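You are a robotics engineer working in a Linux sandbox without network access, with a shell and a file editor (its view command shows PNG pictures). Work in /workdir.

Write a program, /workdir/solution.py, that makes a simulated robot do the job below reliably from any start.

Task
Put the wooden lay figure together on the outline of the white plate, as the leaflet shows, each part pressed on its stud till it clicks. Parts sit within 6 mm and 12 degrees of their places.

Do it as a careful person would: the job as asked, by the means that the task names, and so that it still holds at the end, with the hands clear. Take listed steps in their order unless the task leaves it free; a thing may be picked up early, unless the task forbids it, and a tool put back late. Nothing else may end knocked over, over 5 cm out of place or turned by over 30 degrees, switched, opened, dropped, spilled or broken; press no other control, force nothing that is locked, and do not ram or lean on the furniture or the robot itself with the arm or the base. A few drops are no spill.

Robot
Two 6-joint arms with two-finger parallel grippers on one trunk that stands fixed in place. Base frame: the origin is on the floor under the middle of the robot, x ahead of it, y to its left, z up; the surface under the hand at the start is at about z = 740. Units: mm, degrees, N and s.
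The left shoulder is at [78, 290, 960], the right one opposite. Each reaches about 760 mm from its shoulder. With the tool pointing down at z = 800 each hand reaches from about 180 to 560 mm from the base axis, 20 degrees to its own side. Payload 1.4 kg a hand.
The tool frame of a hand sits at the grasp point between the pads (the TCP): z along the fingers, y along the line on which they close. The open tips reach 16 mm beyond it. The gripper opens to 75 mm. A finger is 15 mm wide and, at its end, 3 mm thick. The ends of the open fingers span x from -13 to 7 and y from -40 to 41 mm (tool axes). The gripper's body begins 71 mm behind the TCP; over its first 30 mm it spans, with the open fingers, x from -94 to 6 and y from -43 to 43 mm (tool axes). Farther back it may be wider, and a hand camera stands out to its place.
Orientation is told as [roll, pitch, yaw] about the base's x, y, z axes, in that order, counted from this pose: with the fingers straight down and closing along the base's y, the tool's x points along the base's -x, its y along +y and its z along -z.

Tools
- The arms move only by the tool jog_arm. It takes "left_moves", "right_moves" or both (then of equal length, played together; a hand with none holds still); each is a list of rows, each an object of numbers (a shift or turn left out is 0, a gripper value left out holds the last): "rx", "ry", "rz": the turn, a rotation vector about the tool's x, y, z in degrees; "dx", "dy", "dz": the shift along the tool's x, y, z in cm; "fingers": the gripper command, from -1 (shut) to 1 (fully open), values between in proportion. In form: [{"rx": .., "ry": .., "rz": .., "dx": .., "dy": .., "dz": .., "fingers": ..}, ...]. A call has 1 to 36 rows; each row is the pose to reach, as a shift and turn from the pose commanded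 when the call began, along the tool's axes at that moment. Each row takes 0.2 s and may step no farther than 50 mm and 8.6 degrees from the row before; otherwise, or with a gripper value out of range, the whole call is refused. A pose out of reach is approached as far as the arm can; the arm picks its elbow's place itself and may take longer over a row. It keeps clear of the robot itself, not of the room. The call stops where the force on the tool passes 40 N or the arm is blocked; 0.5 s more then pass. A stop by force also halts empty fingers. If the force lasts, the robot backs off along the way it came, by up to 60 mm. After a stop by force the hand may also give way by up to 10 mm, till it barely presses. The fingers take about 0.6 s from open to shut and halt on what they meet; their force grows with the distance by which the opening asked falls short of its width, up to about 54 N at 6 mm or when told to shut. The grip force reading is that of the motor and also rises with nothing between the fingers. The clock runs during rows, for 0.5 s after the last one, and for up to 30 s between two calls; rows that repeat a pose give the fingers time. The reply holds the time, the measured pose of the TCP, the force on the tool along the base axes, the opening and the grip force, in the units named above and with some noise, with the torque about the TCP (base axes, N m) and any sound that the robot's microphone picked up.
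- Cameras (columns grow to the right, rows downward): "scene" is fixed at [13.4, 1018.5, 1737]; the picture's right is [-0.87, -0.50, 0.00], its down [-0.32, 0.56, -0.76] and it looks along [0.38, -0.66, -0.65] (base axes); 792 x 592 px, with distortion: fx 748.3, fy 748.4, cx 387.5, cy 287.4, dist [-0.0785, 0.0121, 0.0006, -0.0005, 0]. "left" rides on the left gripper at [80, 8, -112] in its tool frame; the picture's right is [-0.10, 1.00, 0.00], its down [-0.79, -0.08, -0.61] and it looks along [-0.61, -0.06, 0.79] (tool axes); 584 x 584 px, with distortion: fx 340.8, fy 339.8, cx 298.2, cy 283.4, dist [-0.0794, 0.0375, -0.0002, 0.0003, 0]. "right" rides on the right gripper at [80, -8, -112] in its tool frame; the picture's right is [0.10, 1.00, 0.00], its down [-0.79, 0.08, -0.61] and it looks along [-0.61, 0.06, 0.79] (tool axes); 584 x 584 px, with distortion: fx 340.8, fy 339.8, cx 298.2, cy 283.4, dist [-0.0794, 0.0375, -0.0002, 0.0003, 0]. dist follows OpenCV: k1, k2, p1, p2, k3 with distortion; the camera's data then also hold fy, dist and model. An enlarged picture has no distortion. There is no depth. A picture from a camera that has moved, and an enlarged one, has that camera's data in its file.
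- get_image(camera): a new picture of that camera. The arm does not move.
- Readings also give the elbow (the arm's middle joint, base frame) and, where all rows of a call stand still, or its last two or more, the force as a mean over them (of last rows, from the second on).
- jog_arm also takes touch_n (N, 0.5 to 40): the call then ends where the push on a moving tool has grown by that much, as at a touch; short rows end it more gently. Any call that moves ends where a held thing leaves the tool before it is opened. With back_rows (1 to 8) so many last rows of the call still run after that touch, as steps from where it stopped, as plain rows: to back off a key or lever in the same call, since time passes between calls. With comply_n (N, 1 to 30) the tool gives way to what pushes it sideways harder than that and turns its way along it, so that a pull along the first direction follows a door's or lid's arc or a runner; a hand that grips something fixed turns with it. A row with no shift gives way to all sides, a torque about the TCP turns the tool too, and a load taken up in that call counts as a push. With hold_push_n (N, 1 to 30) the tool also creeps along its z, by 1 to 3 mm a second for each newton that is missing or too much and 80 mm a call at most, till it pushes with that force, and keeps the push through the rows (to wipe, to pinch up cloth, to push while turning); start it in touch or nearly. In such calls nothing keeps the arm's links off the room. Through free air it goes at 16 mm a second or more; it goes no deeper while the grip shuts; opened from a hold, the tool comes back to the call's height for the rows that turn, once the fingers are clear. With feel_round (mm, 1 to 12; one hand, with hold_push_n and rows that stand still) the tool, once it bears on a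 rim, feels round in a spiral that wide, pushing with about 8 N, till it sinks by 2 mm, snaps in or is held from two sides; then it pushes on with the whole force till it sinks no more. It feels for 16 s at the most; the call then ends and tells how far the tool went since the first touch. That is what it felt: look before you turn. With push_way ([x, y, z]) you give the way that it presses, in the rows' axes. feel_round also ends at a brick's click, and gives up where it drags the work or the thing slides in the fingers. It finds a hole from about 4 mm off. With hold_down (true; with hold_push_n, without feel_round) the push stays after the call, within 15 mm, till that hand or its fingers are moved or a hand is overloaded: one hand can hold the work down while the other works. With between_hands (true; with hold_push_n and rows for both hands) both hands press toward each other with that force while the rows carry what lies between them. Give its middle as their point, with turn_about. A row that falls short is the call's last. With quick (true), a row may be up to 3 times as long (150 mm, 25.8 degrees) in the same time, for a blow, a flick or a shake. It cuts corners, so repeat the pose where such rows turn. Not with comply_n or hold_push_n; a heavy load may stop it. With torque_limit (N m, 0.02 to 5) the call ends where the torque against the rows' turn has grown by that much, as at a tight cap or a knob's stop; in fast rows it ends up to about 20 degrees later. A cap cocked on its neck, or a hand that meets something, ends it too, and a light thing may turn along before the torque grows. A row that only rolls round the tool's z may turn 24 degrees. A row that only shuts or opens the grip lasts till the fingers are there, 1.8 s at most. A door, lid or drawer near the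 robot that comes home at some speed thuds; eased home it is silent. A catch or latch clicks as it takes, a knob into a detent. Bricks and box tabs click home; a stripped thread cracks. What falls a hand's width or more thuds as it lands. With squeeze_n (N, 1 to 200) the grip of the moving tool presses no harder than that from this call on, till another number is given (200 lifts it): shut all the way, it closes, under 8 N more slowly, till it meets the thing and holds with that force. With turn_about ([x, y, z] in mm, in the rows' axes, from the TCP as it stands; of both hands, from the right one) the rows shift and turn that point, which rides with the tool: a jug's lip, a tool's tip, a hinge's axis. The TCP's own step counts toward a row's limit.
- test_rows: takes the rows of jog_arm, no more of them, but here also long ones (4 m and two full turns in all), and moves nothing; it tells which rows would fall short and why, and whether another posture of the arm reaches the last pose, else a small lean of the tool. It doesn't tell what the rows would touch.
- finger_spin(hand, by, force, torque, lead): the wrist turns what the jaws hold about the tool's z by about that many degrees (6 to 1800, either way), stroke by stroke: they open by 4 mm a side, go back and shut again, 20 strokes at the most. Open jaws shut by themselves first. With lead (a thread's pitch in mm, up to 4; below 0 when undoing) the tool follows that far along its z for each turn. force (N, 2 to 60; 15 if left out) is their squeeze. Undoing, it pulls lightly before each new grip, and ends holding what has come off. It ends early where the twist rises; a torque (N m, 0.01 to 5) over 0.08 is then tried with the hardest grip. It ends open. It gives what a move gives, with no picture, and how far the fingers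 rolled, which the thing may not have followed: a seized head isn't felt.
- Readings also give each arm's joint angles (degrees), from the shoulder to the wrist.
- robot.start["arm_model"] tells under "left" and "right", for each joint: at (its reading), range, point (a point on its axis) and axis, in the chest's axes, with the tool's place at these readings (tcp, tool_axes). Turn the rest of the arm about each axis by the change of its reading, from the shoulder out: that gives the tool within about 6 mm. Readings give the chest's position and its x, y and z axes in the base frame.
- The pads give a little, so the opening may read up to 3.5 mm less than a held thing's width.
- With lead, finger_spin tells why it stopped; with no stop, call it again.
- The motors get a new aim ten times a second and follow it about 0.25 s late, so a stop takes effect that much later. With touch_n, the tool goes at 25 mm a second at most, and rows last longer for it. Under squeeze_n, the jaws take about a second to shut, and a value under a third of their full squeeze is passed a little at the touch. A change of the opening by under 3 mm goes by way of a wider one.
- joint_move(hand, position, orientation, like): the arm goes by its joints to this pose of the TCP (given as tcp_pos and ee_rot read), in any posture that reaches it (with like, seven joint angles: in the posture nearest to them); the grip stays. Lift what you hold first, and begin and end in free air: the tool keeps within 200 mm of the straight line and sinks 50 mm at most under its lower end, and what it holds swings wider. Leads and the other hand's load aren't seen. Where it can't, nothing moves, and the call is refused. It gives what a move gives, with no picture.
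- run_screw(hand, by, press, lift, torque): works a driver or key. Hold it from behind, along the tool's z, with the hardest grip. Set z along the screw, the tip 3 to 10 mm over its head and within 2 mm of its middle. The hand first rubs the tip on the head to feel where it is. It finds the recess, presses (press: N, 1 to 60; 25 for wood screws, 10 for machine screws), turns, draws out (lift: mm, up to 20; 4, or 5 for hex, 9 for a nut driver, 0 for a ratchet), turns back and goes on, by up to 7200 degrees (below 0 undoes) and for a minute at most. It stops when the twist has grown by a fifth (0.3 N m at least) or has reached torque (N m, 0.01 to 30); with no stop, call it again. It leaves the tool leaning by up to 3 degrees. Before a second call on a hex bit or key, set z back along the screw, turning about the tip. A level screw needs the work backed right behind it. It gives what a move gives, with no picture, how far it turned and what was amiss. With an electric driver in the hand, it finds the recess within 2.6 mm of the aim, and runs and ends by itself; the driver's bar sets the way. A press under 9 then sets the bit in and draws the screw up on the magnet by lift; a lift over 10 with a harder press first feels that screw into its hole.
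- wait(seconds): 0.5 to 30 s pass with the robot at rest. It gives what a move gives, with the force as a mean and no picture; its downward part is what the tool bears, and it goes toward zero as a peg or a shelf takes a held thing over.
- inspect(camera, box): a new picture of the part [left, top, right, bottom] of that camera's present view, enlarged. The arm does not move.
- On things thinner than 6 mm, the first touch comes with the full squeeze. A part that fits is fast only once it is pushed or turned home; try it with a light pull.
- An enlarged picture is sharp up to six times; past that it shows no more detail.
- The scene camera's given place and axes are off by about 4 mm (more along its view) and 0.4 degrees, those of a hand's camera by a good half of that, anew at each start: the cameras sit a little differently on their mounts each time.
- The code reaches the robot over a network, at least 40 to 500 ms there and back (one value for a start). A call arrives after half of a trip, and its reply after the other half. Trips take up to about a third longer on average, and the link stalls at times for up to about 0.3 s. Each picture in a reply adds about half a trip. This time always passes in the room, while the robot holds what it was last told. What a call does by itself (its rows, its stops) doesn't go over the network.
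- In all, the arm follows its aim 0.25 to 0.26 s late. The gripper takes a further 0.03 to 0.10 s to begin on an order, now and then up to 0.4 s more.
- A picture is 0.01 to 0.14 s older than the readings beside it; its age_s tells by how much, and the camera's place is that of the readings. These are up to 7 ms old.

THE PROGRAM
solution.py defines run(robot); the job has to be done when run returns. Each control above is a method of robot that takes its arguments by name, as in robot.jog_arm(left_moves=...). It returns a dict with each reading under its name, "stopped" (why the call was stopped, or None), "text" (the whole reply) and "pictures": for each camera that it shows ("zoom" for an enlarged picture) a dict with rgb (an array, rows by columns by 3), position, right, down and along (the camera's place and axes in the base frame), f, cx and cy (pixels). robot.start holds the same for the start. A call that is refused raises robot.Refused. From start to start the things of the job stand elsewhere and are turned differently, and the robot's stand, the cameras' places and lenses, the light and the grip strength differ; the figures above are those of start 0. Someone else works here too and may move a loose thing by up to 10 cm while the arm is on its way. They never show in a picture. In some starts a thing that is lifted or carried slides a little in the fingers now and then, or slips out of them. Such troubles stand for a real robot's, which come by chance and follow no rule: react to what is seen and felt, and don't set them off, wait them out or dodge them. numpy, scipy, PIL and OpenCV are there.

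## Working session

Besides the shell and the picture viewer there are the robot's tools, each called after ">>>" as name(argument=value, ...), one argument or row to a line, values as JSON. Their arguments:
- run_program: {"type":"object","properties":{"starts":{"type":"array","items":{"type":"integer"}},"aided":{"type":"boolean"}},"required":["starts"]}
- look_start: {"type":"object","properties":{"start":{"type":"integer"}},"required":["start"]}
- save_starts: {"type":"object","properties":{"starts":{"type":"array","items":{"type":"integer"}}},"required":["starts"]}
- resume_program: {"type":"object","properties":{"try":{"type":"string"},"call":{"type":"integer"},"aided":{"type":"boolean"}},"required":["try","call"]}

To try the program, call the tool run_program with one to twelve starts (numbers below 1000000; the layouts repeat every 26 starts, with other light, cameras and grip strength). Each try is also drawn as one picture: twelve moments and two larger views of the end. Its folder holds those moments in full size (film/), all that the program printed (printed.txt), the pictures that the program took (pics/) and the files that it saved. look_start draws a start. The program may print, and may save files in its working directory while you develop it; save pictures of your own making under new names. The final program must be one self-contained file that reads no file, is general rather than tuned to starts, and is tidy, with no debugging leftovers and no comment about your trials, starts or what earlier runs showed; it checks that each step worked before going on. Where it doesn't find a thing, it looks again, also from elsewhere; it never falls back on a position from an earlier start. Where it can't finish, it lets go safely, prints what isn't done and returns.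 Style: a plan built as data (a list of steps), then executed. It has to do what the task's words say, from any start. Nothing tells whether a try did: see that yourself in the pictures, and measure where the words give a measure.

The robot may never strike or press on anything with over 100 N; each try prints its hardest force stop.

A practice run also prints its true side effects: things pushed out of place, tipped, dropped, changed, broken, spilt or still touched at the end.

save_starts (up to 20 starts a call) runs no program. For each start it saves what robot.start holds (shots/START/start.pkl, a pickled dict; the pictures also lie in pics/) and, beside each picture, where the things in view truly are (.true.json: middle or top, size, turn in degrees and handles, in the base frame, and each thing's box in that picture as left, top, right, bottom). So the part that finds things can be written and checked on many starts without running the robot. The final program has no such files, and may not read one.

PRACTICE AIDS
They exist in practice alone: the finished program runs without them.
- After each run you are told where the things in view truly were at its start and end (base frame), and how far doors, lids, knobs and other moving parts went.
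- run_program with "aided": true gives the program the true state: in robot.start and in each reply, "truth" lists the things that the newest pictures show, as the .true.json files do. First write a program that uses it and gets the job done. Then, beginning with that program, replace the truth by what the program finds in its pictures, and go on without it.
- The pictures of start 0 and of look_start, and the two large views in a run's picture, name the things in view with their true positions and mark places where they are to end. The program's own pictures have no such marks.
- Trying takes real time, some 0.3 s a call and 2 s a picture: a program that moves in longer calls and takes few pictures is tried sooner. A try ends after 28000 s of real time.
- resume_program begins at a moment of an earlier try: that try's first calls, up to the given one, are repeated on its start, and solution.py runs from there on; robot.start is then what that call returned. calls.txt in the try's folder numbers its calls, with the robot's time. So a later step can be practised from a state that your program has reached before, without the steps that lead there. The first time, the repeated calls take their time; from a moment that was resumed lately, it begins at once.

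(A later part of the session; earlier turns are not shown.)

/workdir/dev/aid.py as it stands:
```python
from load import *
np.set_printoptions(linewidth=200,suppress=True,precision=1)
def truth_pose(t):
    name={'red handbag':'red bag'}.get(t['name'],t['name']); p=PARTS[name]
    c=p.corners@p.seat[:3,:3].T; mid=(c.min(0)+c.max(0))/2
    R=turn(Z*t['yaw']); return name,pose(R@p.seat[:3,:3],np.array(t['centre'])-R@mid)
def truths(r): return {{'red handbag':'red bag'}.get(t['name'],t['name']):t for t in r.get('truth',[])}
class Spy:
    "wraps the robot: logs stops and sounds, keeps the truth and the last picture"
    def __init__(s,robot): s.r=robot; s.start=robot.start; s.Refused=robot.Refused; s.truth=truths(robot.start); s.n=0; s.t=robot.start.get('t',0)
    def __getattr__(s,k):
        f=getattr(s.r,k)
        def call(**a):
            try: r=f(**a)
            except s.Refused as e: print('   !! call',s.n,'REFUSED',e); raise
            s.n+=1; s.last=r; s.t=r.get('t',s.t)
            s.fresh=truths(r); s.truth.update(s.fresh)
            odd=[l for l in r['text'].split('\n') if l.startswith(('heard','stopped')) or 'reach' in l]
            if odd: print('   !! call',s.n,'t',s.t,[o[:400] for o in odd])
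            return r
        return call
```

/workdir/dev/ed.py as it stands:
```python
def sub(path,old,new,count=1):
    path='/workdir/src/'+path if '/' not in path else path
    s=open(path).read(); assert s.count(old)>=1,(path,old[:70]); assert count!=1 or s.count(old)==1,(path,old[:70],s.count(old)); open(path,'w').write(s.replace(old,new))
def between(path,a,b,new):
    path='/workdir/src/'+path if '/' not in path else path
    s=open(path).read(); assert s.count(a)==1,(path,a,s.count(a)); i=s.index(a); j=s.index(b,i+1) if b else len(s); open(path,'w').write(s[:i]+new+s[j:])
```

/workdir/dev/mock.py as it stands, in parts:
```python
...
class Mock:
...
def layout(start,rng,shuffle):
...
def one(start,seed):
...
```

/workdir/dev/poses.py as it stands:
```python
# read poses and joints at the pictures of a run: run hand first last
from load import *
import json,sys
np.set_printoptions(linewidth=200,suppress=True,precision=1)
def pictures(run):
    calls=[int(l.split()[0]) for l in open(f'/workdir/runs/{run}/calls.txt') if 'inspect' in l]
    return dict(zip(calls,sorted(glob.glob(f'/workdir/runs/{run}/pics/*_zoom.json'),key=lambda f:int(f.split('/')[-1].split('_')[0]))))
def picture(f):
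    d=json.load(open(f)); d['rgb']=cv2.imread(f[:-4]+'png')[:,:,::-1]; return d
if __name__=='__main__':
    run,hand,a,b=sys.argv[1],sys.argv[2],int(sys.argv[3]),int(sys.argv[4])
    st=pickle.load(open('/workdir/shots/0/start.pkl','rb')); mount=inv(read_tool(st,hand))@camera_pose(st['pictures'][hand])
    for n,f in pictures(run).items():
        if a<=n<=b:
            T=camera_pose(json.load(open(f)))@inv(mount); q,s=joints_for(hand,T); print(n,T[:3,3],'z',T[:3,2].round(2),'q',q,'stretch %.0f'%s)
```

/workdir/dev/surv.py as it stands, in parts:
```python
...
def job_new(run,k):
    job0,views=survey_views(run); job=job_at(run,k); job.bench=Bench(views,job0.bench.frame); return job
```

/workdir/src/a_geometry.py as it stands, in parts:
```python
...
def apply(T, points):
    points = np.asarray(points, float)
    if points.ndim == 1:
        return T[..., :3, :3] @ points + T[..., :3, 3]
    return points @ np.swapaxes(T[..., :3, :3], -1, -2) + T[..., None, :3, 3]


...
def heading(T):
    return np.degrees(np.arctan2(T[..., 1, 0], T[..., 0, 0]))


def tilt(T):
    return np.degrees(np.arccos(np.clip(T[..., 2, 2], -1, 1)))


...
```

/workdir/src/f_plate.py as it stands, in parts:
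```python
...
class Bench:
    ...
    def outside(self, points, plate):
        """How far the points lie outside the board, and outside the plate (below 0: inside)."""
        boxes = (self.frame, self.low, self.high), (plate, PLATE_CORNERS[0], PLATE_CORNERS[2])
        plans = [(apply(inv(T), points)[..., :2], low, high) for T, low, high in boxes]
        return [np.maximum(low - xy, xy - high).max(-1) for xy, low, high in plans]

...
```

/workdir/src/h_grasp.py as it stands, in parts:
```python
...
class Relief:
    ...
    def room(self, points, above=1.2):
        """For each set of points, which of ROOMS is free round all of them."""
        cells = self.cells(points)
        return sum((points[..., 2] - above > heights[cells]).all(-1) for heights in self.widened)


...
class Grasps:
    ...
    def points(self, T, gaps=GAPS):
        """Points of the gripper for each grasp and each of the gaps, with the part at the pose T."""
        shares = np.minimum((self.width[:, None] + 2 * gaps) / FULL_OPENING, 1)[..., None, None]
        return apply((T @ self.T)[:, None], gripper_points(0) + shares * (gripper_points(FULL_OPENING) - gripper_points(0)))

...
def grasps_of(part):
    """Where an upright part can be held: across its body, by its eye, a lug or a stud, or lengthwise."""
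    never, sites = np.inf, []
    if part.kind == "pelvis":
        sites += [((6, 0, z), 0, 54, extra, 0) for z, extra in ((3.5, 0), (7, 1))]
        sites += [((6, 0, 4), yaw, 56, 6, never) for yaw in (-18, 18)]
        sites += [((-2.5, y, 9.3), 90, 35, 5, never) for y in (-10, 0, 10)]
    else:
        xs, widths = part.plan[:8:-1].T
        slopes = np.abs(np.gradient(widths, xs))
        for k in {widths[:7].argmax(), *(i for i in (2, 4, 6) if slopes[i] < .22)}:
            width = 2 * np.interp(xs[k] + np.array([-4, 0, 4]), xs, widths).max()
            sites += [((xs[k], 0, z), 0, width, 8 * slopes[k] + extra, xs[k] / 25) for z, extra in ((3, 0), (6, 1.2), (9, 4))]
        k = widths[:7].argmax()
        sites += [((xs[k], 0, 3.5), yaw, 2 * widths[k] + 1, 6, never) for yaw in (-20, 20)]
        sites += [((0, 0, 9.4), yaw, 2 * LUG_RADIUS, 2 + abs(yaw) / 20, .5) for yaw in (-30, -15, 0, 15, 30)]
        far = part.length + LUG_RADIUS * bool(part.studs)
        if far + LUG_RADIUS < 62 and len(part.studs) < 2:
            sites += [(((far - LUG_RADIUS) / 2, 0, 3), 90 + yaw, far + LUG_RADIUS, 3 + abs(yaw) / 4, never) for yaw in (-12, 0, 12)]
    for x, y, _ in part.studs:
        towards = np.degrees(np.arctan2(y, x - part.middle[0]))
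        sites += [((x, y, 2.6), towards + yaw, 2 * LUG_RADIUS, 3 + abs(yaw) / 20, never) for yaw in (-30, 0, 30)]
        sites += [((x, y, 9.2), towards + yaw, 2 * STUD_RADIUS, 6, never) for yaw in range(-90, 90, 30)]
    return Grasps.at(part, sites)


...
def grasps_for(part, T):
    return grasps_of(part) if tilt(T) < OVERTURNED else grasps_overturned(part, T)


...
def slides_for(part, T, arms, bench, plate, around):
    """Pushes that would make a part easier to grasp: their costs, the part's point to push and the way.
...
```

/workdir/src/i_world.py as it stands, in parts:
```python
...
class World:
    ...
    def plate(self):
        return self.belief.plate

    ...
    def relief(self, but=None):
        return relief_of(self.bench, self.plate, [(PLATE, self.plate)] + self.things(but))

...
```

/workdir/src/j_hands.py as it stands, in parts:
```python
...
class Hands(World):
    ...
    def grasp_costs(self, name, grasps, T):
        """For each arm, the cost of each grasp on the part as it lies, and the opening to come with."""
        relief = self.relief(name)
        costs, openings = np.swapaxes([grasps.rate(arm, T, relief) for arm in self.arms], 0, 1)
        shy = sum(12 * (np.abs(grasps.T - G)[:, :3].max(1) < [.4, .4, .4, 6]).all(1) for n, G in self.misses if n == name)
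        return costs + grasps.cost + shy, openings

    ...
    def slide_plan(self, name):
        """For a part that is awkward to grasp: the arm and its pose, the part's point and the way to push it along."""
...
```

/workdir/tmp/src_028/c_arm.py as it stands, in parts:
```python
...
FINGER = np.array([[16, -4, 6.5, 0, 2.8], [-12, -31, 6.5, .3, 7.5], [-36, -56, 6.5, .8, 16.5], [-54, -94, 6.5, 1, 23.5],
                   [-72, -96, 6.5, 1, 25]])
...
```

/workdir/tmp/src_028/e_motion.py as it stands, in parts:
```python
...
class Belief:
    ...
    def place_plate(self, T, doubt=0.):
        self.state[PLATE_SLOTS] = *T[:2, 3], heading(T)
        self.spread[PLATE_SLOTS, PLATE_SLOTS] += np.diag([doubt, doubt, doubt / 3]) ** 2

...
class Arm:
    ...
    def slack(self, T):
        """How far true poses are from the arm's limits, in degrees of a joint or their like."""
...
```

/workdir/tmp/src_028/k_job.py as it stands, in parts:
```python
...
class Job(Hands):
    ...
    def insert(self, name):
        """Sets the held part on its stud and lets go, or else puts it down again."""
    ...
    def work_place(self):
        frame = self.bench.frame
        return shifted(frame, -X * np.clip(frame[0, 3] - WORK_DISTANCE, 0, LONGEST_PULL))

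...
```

```bash
cd /workdir; cat > tmp/t10.py <<'E'
import sys; sys.path.insert(0,'/workdir/dev')
from mock import *
import mock
f=Job.attempt
def att(s,step,*a):
    if a==('dark foot',):
        n='dark foot'; T=s.loose[n]; p=PARTS[n]; print(apply(T,p.middle),inv(s.plate)@T, s.plate[:3,3])
        c=apply(T,p.corners); print([d.min() for d in s.bench.outside(c,s.plate)],c[:,2].min())
        g=grasps_of(p); rel=s.relief(n)
        for arm in s.arms:
            sl=arm.slack(T@g.T); rooms=np.minimum(rel.room(g.points(T)),g.room).max(1); print(arm.hand,(sl>2.5).sum(),(rooms>0).sum(),((sl>2.5)&(rooms>0)).sum(),len(sl))
        print([(round(c,1),a[0],w) for c,a,w in slides_for(p,T,s.arms,s.bench,s.plate,rel)][:5])
        print([(m,apply(U,PARTS[m].middle).round()) for m,U in s.loose.items()])
        raise SystemExit
    return f(s,step,*a)
Job.attempt=att
one(9,0)
E
python tmp/t10.py; grep -n "dark foot" runs/027_start9/log.txt | head; grep -n "pale shin" runs/028_start15/log.txt | head
```

```text
[329. -26. 748.] [[  -1.     0.1    0.    86.5]
 [  -0.1   -1.     0.  -130.9]
 [   0.     0.     1.   -18. ]
 [   0.     0.     0.     1. ]] [462.   44.2 758. ]
[np.float64(0.5052659861477196), np.float64(27.398408008836356)] 740.0
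left 139 2 0 320
right 170 2 0 320
[]
[('dark upper arm', array([ 511., -275.,  758.])), ('pale upper arm', array([337., 364., 758.])), ('dark forearm', array([ 324., -301.,  756.])), ('dark foot', array([329., -26., 748.])), ('pale foot', array([736., 400., 750.])), ('pale forearm', array([374., 534., 748.])), ('red bag', array([ 404., -390.,  757.])), ('pale hand', array([373., 450., 757.])), ('dark hand', array([458., 450., 757.]))]
16:[40   78]    study [ 320. -309.  755.] [('dark forearm', 0.71, 0.76, 88), ('dark foot', 0.68, 0.73, 88)]
21:[47   88]    study [324. -43. 755.] [('dark foot', 0.88, 0.82, 0), ('dark hand', 0.6, 0.68, 0)]
23:[49   92]    study [314.  72. 755.] [('dark hand', 0.87, 0.81, 21), ('dark foot', 0.58, 0.66, 19)]
61:[148  294]    study [ 320. -307.  755.] [('dark forearm', 0.72, 0.77, 88), ('dark foot', 0.67, 0.72, 88)]
66:[155  303]    study [324. -42. 755.] [('dark foot', 0.87, 0.81, 0), ('dark hand', 0.61, 0.68, 0)]
68:[157  306]    study [314.  72. 755.] [('dark hand', 0.83, 0.79, 21), ('dark foot', 0.57, 0.66, 18)]
101:[230  461]    study [ 320. -307.  755.] [('dark forearm', 0.72, 0.77, 88), ('dark foot', 0.68, 0.73, 88)]
106:[237  470]    study [324. -43. 755.] [('dark foot', 0.86, 0.81, 0), ('dark hand', 0.58, 0.66, 0)]
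109:[243  481]    study [314.  72. 755.] [('dark hand', 0.75, 0.72, 24), ('dark foot', 0.56, 0.6, 24)]
146:[337  631]    study [ 320. -309.  755.] [('dark forearm', 0.73, 0.78, 88), ('dark foot', 0.68, 0.73, 88)]
25:[57  252]    study [540. 227. 755.] [('pale upper arm', 0.86, 0.91, 1), ('pale shin', 0.21, 0.48, 1)]
30:[65  271]  SEARCH pale shin [623. -55. 758.]
37:[84  306]    study [367. 322. 755.] [('pale shin', 0.6, 0.75, 97), ('pale thigh', 0.26, 0.52, 23)]
53:[129  395]    study [333. 449. 755.] [('dark shin', 0.3, 0.44, 44), ('pale shin', 0.3, 0.44, 46)]
82:[198  596]    study [367. 322. 755.] [('pale shin', 0.68, 0.78, 97), ('pale upper arm', 0.34, 0.55, 19)]
538:[735 1534] STEP 11 assemble ['pale shin']
539:[735 1534] SETBACK there is no way to grasp the pale shin
540:[735 1534] SETBACK there is no way to grasp the pale shin
541:[735 1535] SETBACK there is no way to grasp the pale shin
542:[735 1535] SETBACK there is no way to grasp the pale shin
```

```bash
cd /workdir; cat tmp/t4.py; cat > tmp/t11.py <<'E'
import sys,warnings; sys.path.insert(0,'/workdir/dev'); warnings.simplefilter('ignore')
from surv import *
for d in sorted(glob.glob('/workdir/runs/02[78]_start*')):
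    run=d.split('/')[-1]
    if not glob.glob(d+'/ck/*'): continue
    job=job_new(run,0); job.misses=[]
    for n,T in job.loose.items():
        c=job.grasp_costs(n,grasps_for(PARTS[n],T),T)[0].min()
        if c>9:
            p=job.slide_plan(n); m=apply(T,PARTS[n].middle)
            print(run,n,m.round(),apply(inv(job.bench.frame),m)[:2].round(),'tilt %.0f hd %.0f cost %.1f'%(tilt(T),heading(T),c),p and (p[0].hand,p[3]),'front',job.bench.low[1],job.bench.edge,flush=True)
E
python tmp/t11.py
```

```text
import sys; sys.path.insert(0,'/workdir/dev')
from surv import *
for d in sorted(glob.glob('runs/02[5-8]_start*'),key=lambda d:int(d.split('start')[1])):
    run=d.split('/')[1]
    if not glob.glob(d+'/ck/*'): continue
    job=job_at(run,0); out=[]
    for n,T in job.loose.items():
        part=PARTS[n]; m=apply(T,part.middle); c=job.grasp_costs(n,grasps_for(part,T),T)[0].min(); r=norm(np.abs(m[:2])-[60,300])
        if c>9 or r>650: out.append('%s r%.0f (%.0f %.0f) back%+.0f hd%.0f tilt%.0f cost%.0f'%(n.replace('wooden ',''),r,*m[:2],apply(inv(job.bench.frame),m)[1]-job.bench.high[1],heading(T),tilt(T),c))
    print(run[4:],len(job.loose),' | '.join(out))
027_start0 wooden pelvis [ 664. -302.  761.] [397.  86.] tilt 0 hd -72 cost 12.6 None front -238.0 -278.0
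027_start10 wooden waist [ 692. -359.  755.] [317. 115.] tilt 28 hd 76 cost inf ('right', array([-35. , -60.6,   0. ])) front -238.0 -278.0
027_start3 wooden waist [ 713. -251.  759.] [297.  33.] tilt 0 hd -45 cost 11.9 None front -238.0 -278.0
027_start5 wooden pelvis [ 655. -209.  759.] [303.  24.] tilt 0 hd -66 cost 12.0 None front -238.0 -278.0
028_start13 wooden waist [ 698. -374.  751.] [370. 122.] tilt 0 hd 115 cost 9.6 None front -238.0 -278.0
028_start13 pale foot [753. 296. 749.] [-300.  174.] tilt 1 hd -137 cost inf ('left', array([-30.3,  17.5,   0. ])) front -238.0 -278.0
028_start14 wooden waist [ 738. -351.  755.] [301. 112.] tilt 34 hd -106 cost inf ('right', array([-60.6, -35. ,   0. ])) front -238.0 -278.0
028_start15 wooden chest [697. 308. 760.] [-362.   72.] tilt 0 hd 157 cost 10.1 None front -240.0 -278.0
028_start16 wooden pelvis [ 641. -372.  758.] [380. 116.] tilt 13 hd 80 cost 13.2 None front -240.0 -278.0
028_start17 wooden pelvis [ 692. -356.  761.] [347.  66.] tilt 0 hd -75 cost 13.2 None front -238.0 -278.0
028_start19 pale foot [751. 404. 749.] [-304.  181.] tilt 1 hd -83 cost inf ('left', array([-60.6, -35. ,   0. ])) front -238.0 -278.0
028_start20 pale thigh [293. 394. 752.] [-386. -243.] tilt 158 hd 67 cost 9.9 None front -238.0 -278.0
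028_start20 dark shin [ 757. -267.  752.] [272. 226.] tilt 0 hd 64 cost inf ('right', array([-70.,   0.,   0.])) front -238.0 -278.0
```

```bash
cd /workdir; cat > tmp/t10.py <<'E'
import sys; sys.path.insert(0,'/workdir/dev')
from mock import *
for n,p in PARTS.items(): print(n,p.length,len(p.studs),p.corners.min(0),p.corners.max(0),len(grasps_of(p).T), sorted(set(grasps_of(p).width.round())))
print(LUG_RADIUS,FINGER)
E
python tmp/t10.py; sed -n 1,99p src/c_arm.py
```

```text
wooden pelvis 25.0 3 [-38. -27.   0.] [33. 27. 20.] 172 [np.float64(6.0), np.float64(16.0), np.float64(35.0), np.float64(54.0), np.float64(56.0)]
wooden waist 36.05551275463989 1 [ -8. -13.   0.] [44.1 13.  19. ] 313 [np.float64(6.0), np.float64(16.0), np.float64(26.0), np.float64(27.0), np.float64(52.0)]
wooden chest 64.00781202322104 3 [ -8.  -46.3   0. ] [72.  46.7 22. ] 253 [np.float64(6.0), np.float64(16.0), np.float64(54.0)]
wooden neck 30.066592756745816 1 [-8. -8.  0.] [38.1  8.  17. ] 523 [np.float64(6.0), np.float64(14.0), np.float64(15.0), np.float64(16.0), np.float64(46.0)]
wooden head 47.095647357266465 0 [ -8.  -14.9   0. ] [47.1 14.9 22. ] 221 [np.float64(16.0), np.float64(30.0), np.float64(31.0), np.float64(55.0)]
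dark thigh 82.21921916437786 1 [ -8.  -11.9   0. ] [90.2 11.9 20. ] 339 [np.float64(6.0), np.float64(16.0), np.float64(21.0), np.float64(23.0), np.float64(24.0), np.float64(25.0)]
pale thigh 82.03657720797473 1 [ -8.  -11.9   0. ] [90.  11.9 20. ] 338 [np.float64(6.0), np.float64(16.0), np.float64(21.0), np.float64(23.0), np.float64(24.0), np.float64(25.0)]
dark shin 81.61494961096282 1 [ -8. -10.   0.] [89.6 10.  18. ] 401 [np.float64(6.0), np.float64(16.0), np.float64(17.0), np.float64(19.0), np.float64(20.0), np.float64(21.0)]
pale shin 82.15229759416349 1 [ -8. -10.   0.] [90.2 10.  18. ] 398 [np.float64(6.0), np.float64(16.0), np.float64(17.0), np.float64(19.0), np.float64(20.0), np.float64(21.0)]
dark foot 39.56008088970496 0 [-8.  -8.9  0. ] [39.6  8.9 16. ] 320 [np.float64(16.0), np.float64(18.0), np.float64(19.0), np.float64(48.0)]
pale foot 39.56008088970496 0 [-8.  -8.9  0. ] [39.6  8.9 16. ] 320 [np.float64(16.0), np.float64(18.0), np.float64(19.0), np.float64(48.0)]
dark upper arm 61.84658438426491 1 [-8.  -9.4  0. ] [69.8  9.4 18. ] 443 [np.float64(6.0), np.float64(16.0), np.float64(18.0), np.float64(19.0), np.float64(20.0)]
pale upper arm 61.61168720299745 1 [-8.  -9.4  0. ] [69.6  9.4 18. ] 442 [np.float64(6.0), np.float64(16.0), np.float64(18.0), np.float64(19.0), np.float64(20.0)]
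dark forearm 54.08326913195984 1 [-8.  -8.4  0. ] [62.1  8.4 17. ] 469 [np.float64(6.0), np.float64(15.0), np.float64(16.0), np.float64(17.0), np.float64(18.0)]
pale forearm 54.147945482723536 1 [-8.  -8.4  0. ] [62.1  8.4 17. ] 470 [np.float64(6.0), np.float64(15.0), np.float64(16.0), np.float64(17.0), np.float64(18.0)]
dark hand 37.36308338453881 0 [-8. -8.  0.] [37.4  8.  16. ] 451 [np.float64(16.0), np.float64(17.0), np.float64(45.0)]
pale hand 42.0 1 [-8. -8.  0.] [50.  8. 16.] 537 [np.float64(6.0), np.float64(16.0), np.float64(17.0), np.float64(58.0)]
red bag 39.0 0 [ -8. -18.   0.] [39. 18. 16.] 280 [np.float64(16.0), np.float64(33.0), np.float64(35.0), np.float64(47.0)]
8.0 [[ 16.   -4.    6.5   0.    2.8]
 [-12.  -31.    6.5   0.3   7.5]
 [-36.  -56.    6.5   0.8  16.5]
 [-54.  -94.    6.5   1.   23.5]
 [-72.  -96.    6.5   1.   25. ]]
# ------------------------------------------------------------------------------------- the arms and grippers

SIDE = {"left": 1, "right": -1}
DOWN = np.diag([-1., 1, -1])  # the tool's axes at roll, pitch and yaw 0
UPPER_ARM, FOREARM, ELBOW_OFFSET, WRIST_LINK, HAND_LENGTH, HAND_OFFSET = 264.04, 252.21, 13.76, 74.05, 166.28, 44.0
JOINT_RANGE = np.array([[-148, 68], [-88, 118], [2, 175], [-88, 88], [2, 178], [-118, 118]])  # the first ends at the trunk
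FULL_STRETCH = 512.5  # from shoulder to wrist, with the elbow still safely bent
FULL_OPENING, FINGER_TIP = 75.0, 16.0


def joints_for(hand, T):
    """Joint angles and the stretch from shoulder to wrist for tool poses."""
    s, x, z = SIDE[hand], T[..., :3, 0], T[..., :3, 2]
    wrist = T[..., :3, 3] - HAND_LENGTH * z - HAND_OFFSET * x - [60, 300 * s, 960]
    bearing = np.arctan2(wrist[..., 1], wrist[..., 0])
    out = np.stack([np.cos(bearing), np.sin(bearing), 0 * bearing], -1)
    pitch = np.arctan2((z * out).sum(-1), z[..., 2]) % (2 * np.pi)
    r = np.hypot(wrist[..., 0], wrist[..., 1]) - 20 - WRIST_LINK * np.sin(pitch)
    h = wrist[..., 2] - WRIST_LINK * np.cos(pitch)
    stretch = np.hypot(r, h)
    bend = np.arccos(np.clip((stretch ** 2 - UPPER_ARM ** 2 - FOREARM ** 2) / (2 * UPPER_ARM * FOREARM), -1, 1))
    lift = np.arctan2(r, h) - np.arctan2(FOREARM * np.sin(bend), UPPER_ARM + FOREARM * np.cos(bend))
    swing = np.arcsin(np.clip((z * np.cross(Z, out)).sum(-1), -1, 1))
    x0 = np.cos(pitch)[..., None] * out - np.sin(pitch)[..., None] * Z
    roll = np.arctan2((x * np.cross(z, x0)).sum(-1), (x * x0).sum(-1))
    q = np.degrees(np.stack([-s * bearing, lift, bend, pitch - lift - bend, s * swing, -s * roll], -1))
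    return q + [0, 0, ELBOW_OFFSET, -ELBOW_OFFSET, 90, 0], stretch


def tool_for(hand, q):
    s = SIDE[hand]
    R = turn(-s * q[0] * Z)
    p = np.array([60, 300 * s, 960]) + 20 * R[:, 0]
    for angle, length in ((q[1], UPPER_ARM), (q[2] - ELBOW_OFFSET, FOREARM), (q[3] + ELBOW_OFFSET, WRIST_LINK)):
        R = R @ turn(angle * Y)
        p = p + length * R[:, 2]
    R = R @ turn(-s * (q[4] - 90) * X) @ turn(-s * q[5] * Z)
    return pose(R, p + HAND_LENGTH * R[:, 2] + HAND_OFFSET * R[:, 0])


def drawn_in(hand, T):
    """Tool poses, moved towards the shoulder where they would overstretch the arm."""
    q, stretch = joints_for(hand, T)
    return shifted(T, -(stretch - FULL_STRETCH).clip(0)[:, None] * (turn(np.outer(-SIDE[hand] * q[:, 0], Z)) @ X))


def off_trunk(hand, T):
    """How far the camera and the wrist keep from the robot's own trunk and shoulder, for tool poses."""
    camera, wrist = apply(T, [92, 0, -120]), apply(T, [-41, 0, -60])
    return np.min([(camera[..., ::2] - [172, 877]).max(-1), (wrist[..., ::2] - [229, 916]).max(-1),
                   norm(camera[..., :2] - [60, 300 * SIDE[hand]], axis=-1) - 61], axis=0)


def read_tool(reading, hand):
    R = Rotation.from_euler("xyz", reading[hand + "_ee_rot"], degrees=True).as_matrix() @ DOWN
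    return pose(R, reading[hand + "_tcp_pos"])


# A finger in sections: z, x from and to, and the inner and outer face counted from the pad.
FINGER = np.array([[16, -4, 6.5, 0, 2.8], [-12, -31, 6.5, .3, 7.5], [-36, -56, 6.5, .8, 16.5], [-54, -94, 6.5, 1, 23.5],
                   [-72, -96, 6.5, 1, 25]])


def finger_piece(opening, side, sections):
    return np.array([[x, side * (opening / 2 + y), z] for z, x0, x1, y0, y1 in sections for x in (x0, x1) for y in (y0, y1)])


@lru_cache(maxsize=None)
def gripper_shape(opening):
    fingers = [finger_piece(opening, side, sections) for side in (-1, 1) for sections in (FINGER[:2], FINGER[1:])]
    return Shape([prism([(-96, -46), (-96, 46), (8, -46), (8, 46)], -101, -66)] + fingers)


def finger_tips(opening):
    """The ends of the fingers, with only their outline against the background to go by."""
    tips = Shape([finger_piece(opening, side, FINGER[:2]) for side in (-1, 1)])
    free = tips.edge[:, 2] > FINGER[1, 0] + .5
    tips.edge, tips.owner, tips.sharp = tips.edge[free], tips.owner[free], np.zeros(free.sum(), bool)
    return tips


@lru_cache(maxsize=None)
def gripper_points(opening):
    """Points along the edges of the fingers, and with some room to spare round the gripper's body and camera."""
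    z = np.r_[16:-12:-2.5, -12:-70:-5]
    x0, x1, y0, y1 = (np.interp(-z, -FINGER[:, 0], FINGER[:, i]) for i in (1, 2, 3, 4))
    spare = np.interp(-z, [0, 60], [0, 4])
    edges = [np.c_[x, side * (opening / 2 + y), z] for side in (-1, 1) for x in (x0 - spare, x1 + spare) for y in (y0, y1 + spare)]
    tips = [[1.2, side * (opening / 2 + y), FINGER_TIP] for side in (-1, 1) for y in FINGER[0, 3:]]
    body = along(np.array([[-100, -49, -64], [10, -49, -64], [10, 49, -64], [-100, 49, -64.]]), 10)[0]
    camera = [[x, y, z] for x in (62, 100) for y in (-30, -10, 10, 30) for z in (-92, -135)]
    wrist = [[x, y, z] for x in (-50, 90) for y in (-48, 0, 48) for z in (-135, -200)]
    return np.vstack(edges + [tips, body, camera, wrist])


def outside_gripper(points, opening):
    """How far the nearest of each set of points keeps from the gripper, its camera and its wrist."""
    rear = Solid(prism([(-100, -49), (-100, 49), (105, -49), (105, 49)], -200, -88))
    return np.min([solid.depth(points).min(-1) for solid in [rear, *gripper_shape(opening).solids]], axis=0)
```

```bash
cd /workdir; cat > tmp/t10.py <<'E'
import sys; sys.path.insert(0,'/workdir/dev')
from mock import *
rng=np.random.default_rng(9); plate,b,loose=layout(9,rng,False)
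robot=Mock(); s=robot.job=Job(robot); s.belief.state[:]=0; s.bench=b; s.loose=loose; s.belief.place_plate(plate)
n='dark foot'; T=s.loose[n]; p=PARTS[n]; g=grasps_of(p)
for P in (plate,s.work_place()):
  s.belief.place_plate(P); rel=s.relief(n); k=np.flatnonzero(g.width>40); R=rel.room(g[k].points(T)); 
  for i,j in enumerate(k):
    G=T@g.T[j]
    if P is plate: print(G[:3,0].round(2),G[:3,2].round(2),R[i],g.room[j],[round(float(a.slack(G))) for a in s.arms])
  print((R.max(1)>0).sum())
E
python tmp/t10.py | awk 'NR%2==0 || NR>60'
```

```text
[ 0.9 -0.1  0.5] [ 0.5 -0.1 -0.9] [0 0 0] [1 3 4] [-7, 4]
[ 1.  -0.1  0.2] [ 0.2 -0.  -1. ] [0 0 0] [1 3 4] [-10, -1]
[ 1.  -0.1 -0.2] [-0.2  0.  -1. ] [0 0 0] [1 2 4] [-17, -10]
[ 0.9 -0.1 -0.5] [-0.5  0.1 -0.9] [0 0 0] [1 3 4] [-26, -20]
[ 0.7 -0.1 -0.7] [-0.7  0.1 -0.7] [0 0 0] [0 2 4] [-34, -29]
[-0.9  0.1  0.5] [-0.5  0.1 -0.9] [0 0 0] [1 3 4] [-12, 11]
[-1.   0.1  0.2] [-0.2  0.  -1. ] [0 0 0] [1 3 4] [24, 30]
[-1.   0.1 -0.2] [ 0.2 -0.  -1. ] [0 0 0] [1 3 4] [19, 22]
[-0.9  0.1 -0.5] [ 0.5 -0.1 -0.9] [0 0 0] [1 3 4] [7, 7]
[-0.7  0.1 -0.7] [ 0.7 -0.1 -0.7] [2 2 2] [0 2 4] [1, 1]
[0.9 0.1 0.5] [ 0.5  0.1 -0.9] [0 0 0] [1 3 4] [2, -12]
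[1.  0.1 0.2] [ 0.2  0.  -1. ] [0 0 0] [1 3 4] [3, -15]
[ 1.   0.1 -0.2] [-0.2 -0.  -1. ] [0 0 0] [1 3 4] [-4, -22]
[ 0.9  0.1 -0.5] [-0.5 -0.1 -0.9] [0 0 0] [1 3 4] [-15, -31]
[ 0.7  0.1 -0.7] [-0.7 -0.1 -0.7] [0 0 0] [1 3 4] [-25, -38]
[-0.9 -0.1  0.5] [-0.5 -0.1 -0.9] [0 0 0] [1 3 4] [1, 3]
[-1.  -0.1  0.2] [-0.2 -0.  -1. ] [0 0 0] [1 3 4] [25, 28]
[-1.  -0.1 -0.2] [ 0.2  0.  -1. ] [0 0 0] [1 3 4] [19, 22]
[-0.9 -0.1 -0.5] [ 0.5  0.1 -0.9] [0 0 0] [1 3 4] [7, 7]
[-0.7 -0.1 -0.7] [ 0.7  0.1 -0.7] [2 2 2] [1 3 4] [1, 1]
[0.8 0.3 0.5] [ 0.5  0.2 -0.9] [0 0 0] [1 3 4] [1, -27]
[0.9 0.3 0.2] [ 0.2  0.1 -1. ] [0 0 0] [1 3 4] [8, -29]
[ 0.9  0.3 -0.2] [-0.2 -0.1 -1. ] [0 0 0] [1 3 4] [8, -34]
[ 0.8  0.3 -0.5] [-0.5 -0.2 -0.9] [0 0 0] [1 3 4] [-3, -41]
[ 0.7  0.2 -0.7] [-0.7 -0.2 -0.7] [0 0 0] [0 2 4] [-14, -46]
[-0.8 -0.3  0.5] [-0.5 -0.2 -0.9] [0 0 0] [1 3 4] [15, -6]
[-0.9 -0.3  0.2] [-0.2 -0.1 -1. ] [0 0 0] [1 3 4] [26, 27]
[-0.9 -0.3 -0.2] [ 0.2  0.1 -1. ] [0 0 0] [1 2 4] [19, 23]
[-0.8 -0.3 -0.5] [ 0.5  0.2 -0.9] [0 0 0] [1 3 4] [10, 10]
[-0.7 -0.2 -0.7] [ 0.7  0.2 -0.7] [0 0 0] [0 2 4] [4, 4]
2
2
```

```bash
cd /workdir; python - <<'E'
import sys; sys.path.insert(0,'/workdir/dev')
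from ed import *
sub('h_grasp.py','''        far = part.length + LUG_RADIUS * bool(part.studs)
''','''        sites += [((0, 0, 10.8), yaw, 2 * LUG_RADIUS, 7 + abs(yaw) / 20, 2) for yaw in (-20, 0, 20)]  # for beside a step
        far = part.length + LUG_RADIUS * bool(part.studs)
''')
E
(python dev/mock.py 9:0 > tmp/mock1.txt 2>&1 &) ; python dev/mock.py 5:4 > tmp/mock2.txt 2>&1; sleep 8; cat tmp/mock1.txt tmp/mock2.txt
```

```text
9 0 calls 850 cpu 39 mem 239 downs 13 ['search pale foot [736. 400.]>[706. 382.]', 'handover pale foot', 'handover dark forearm', 'turn wooden chest -2.3'] []
5 4 calls 877 cpu 35 mem 262 downs 15 ['search pale hand [706. 485.]>[647. 465.]', 'turn dark hand -14.0'] []
```

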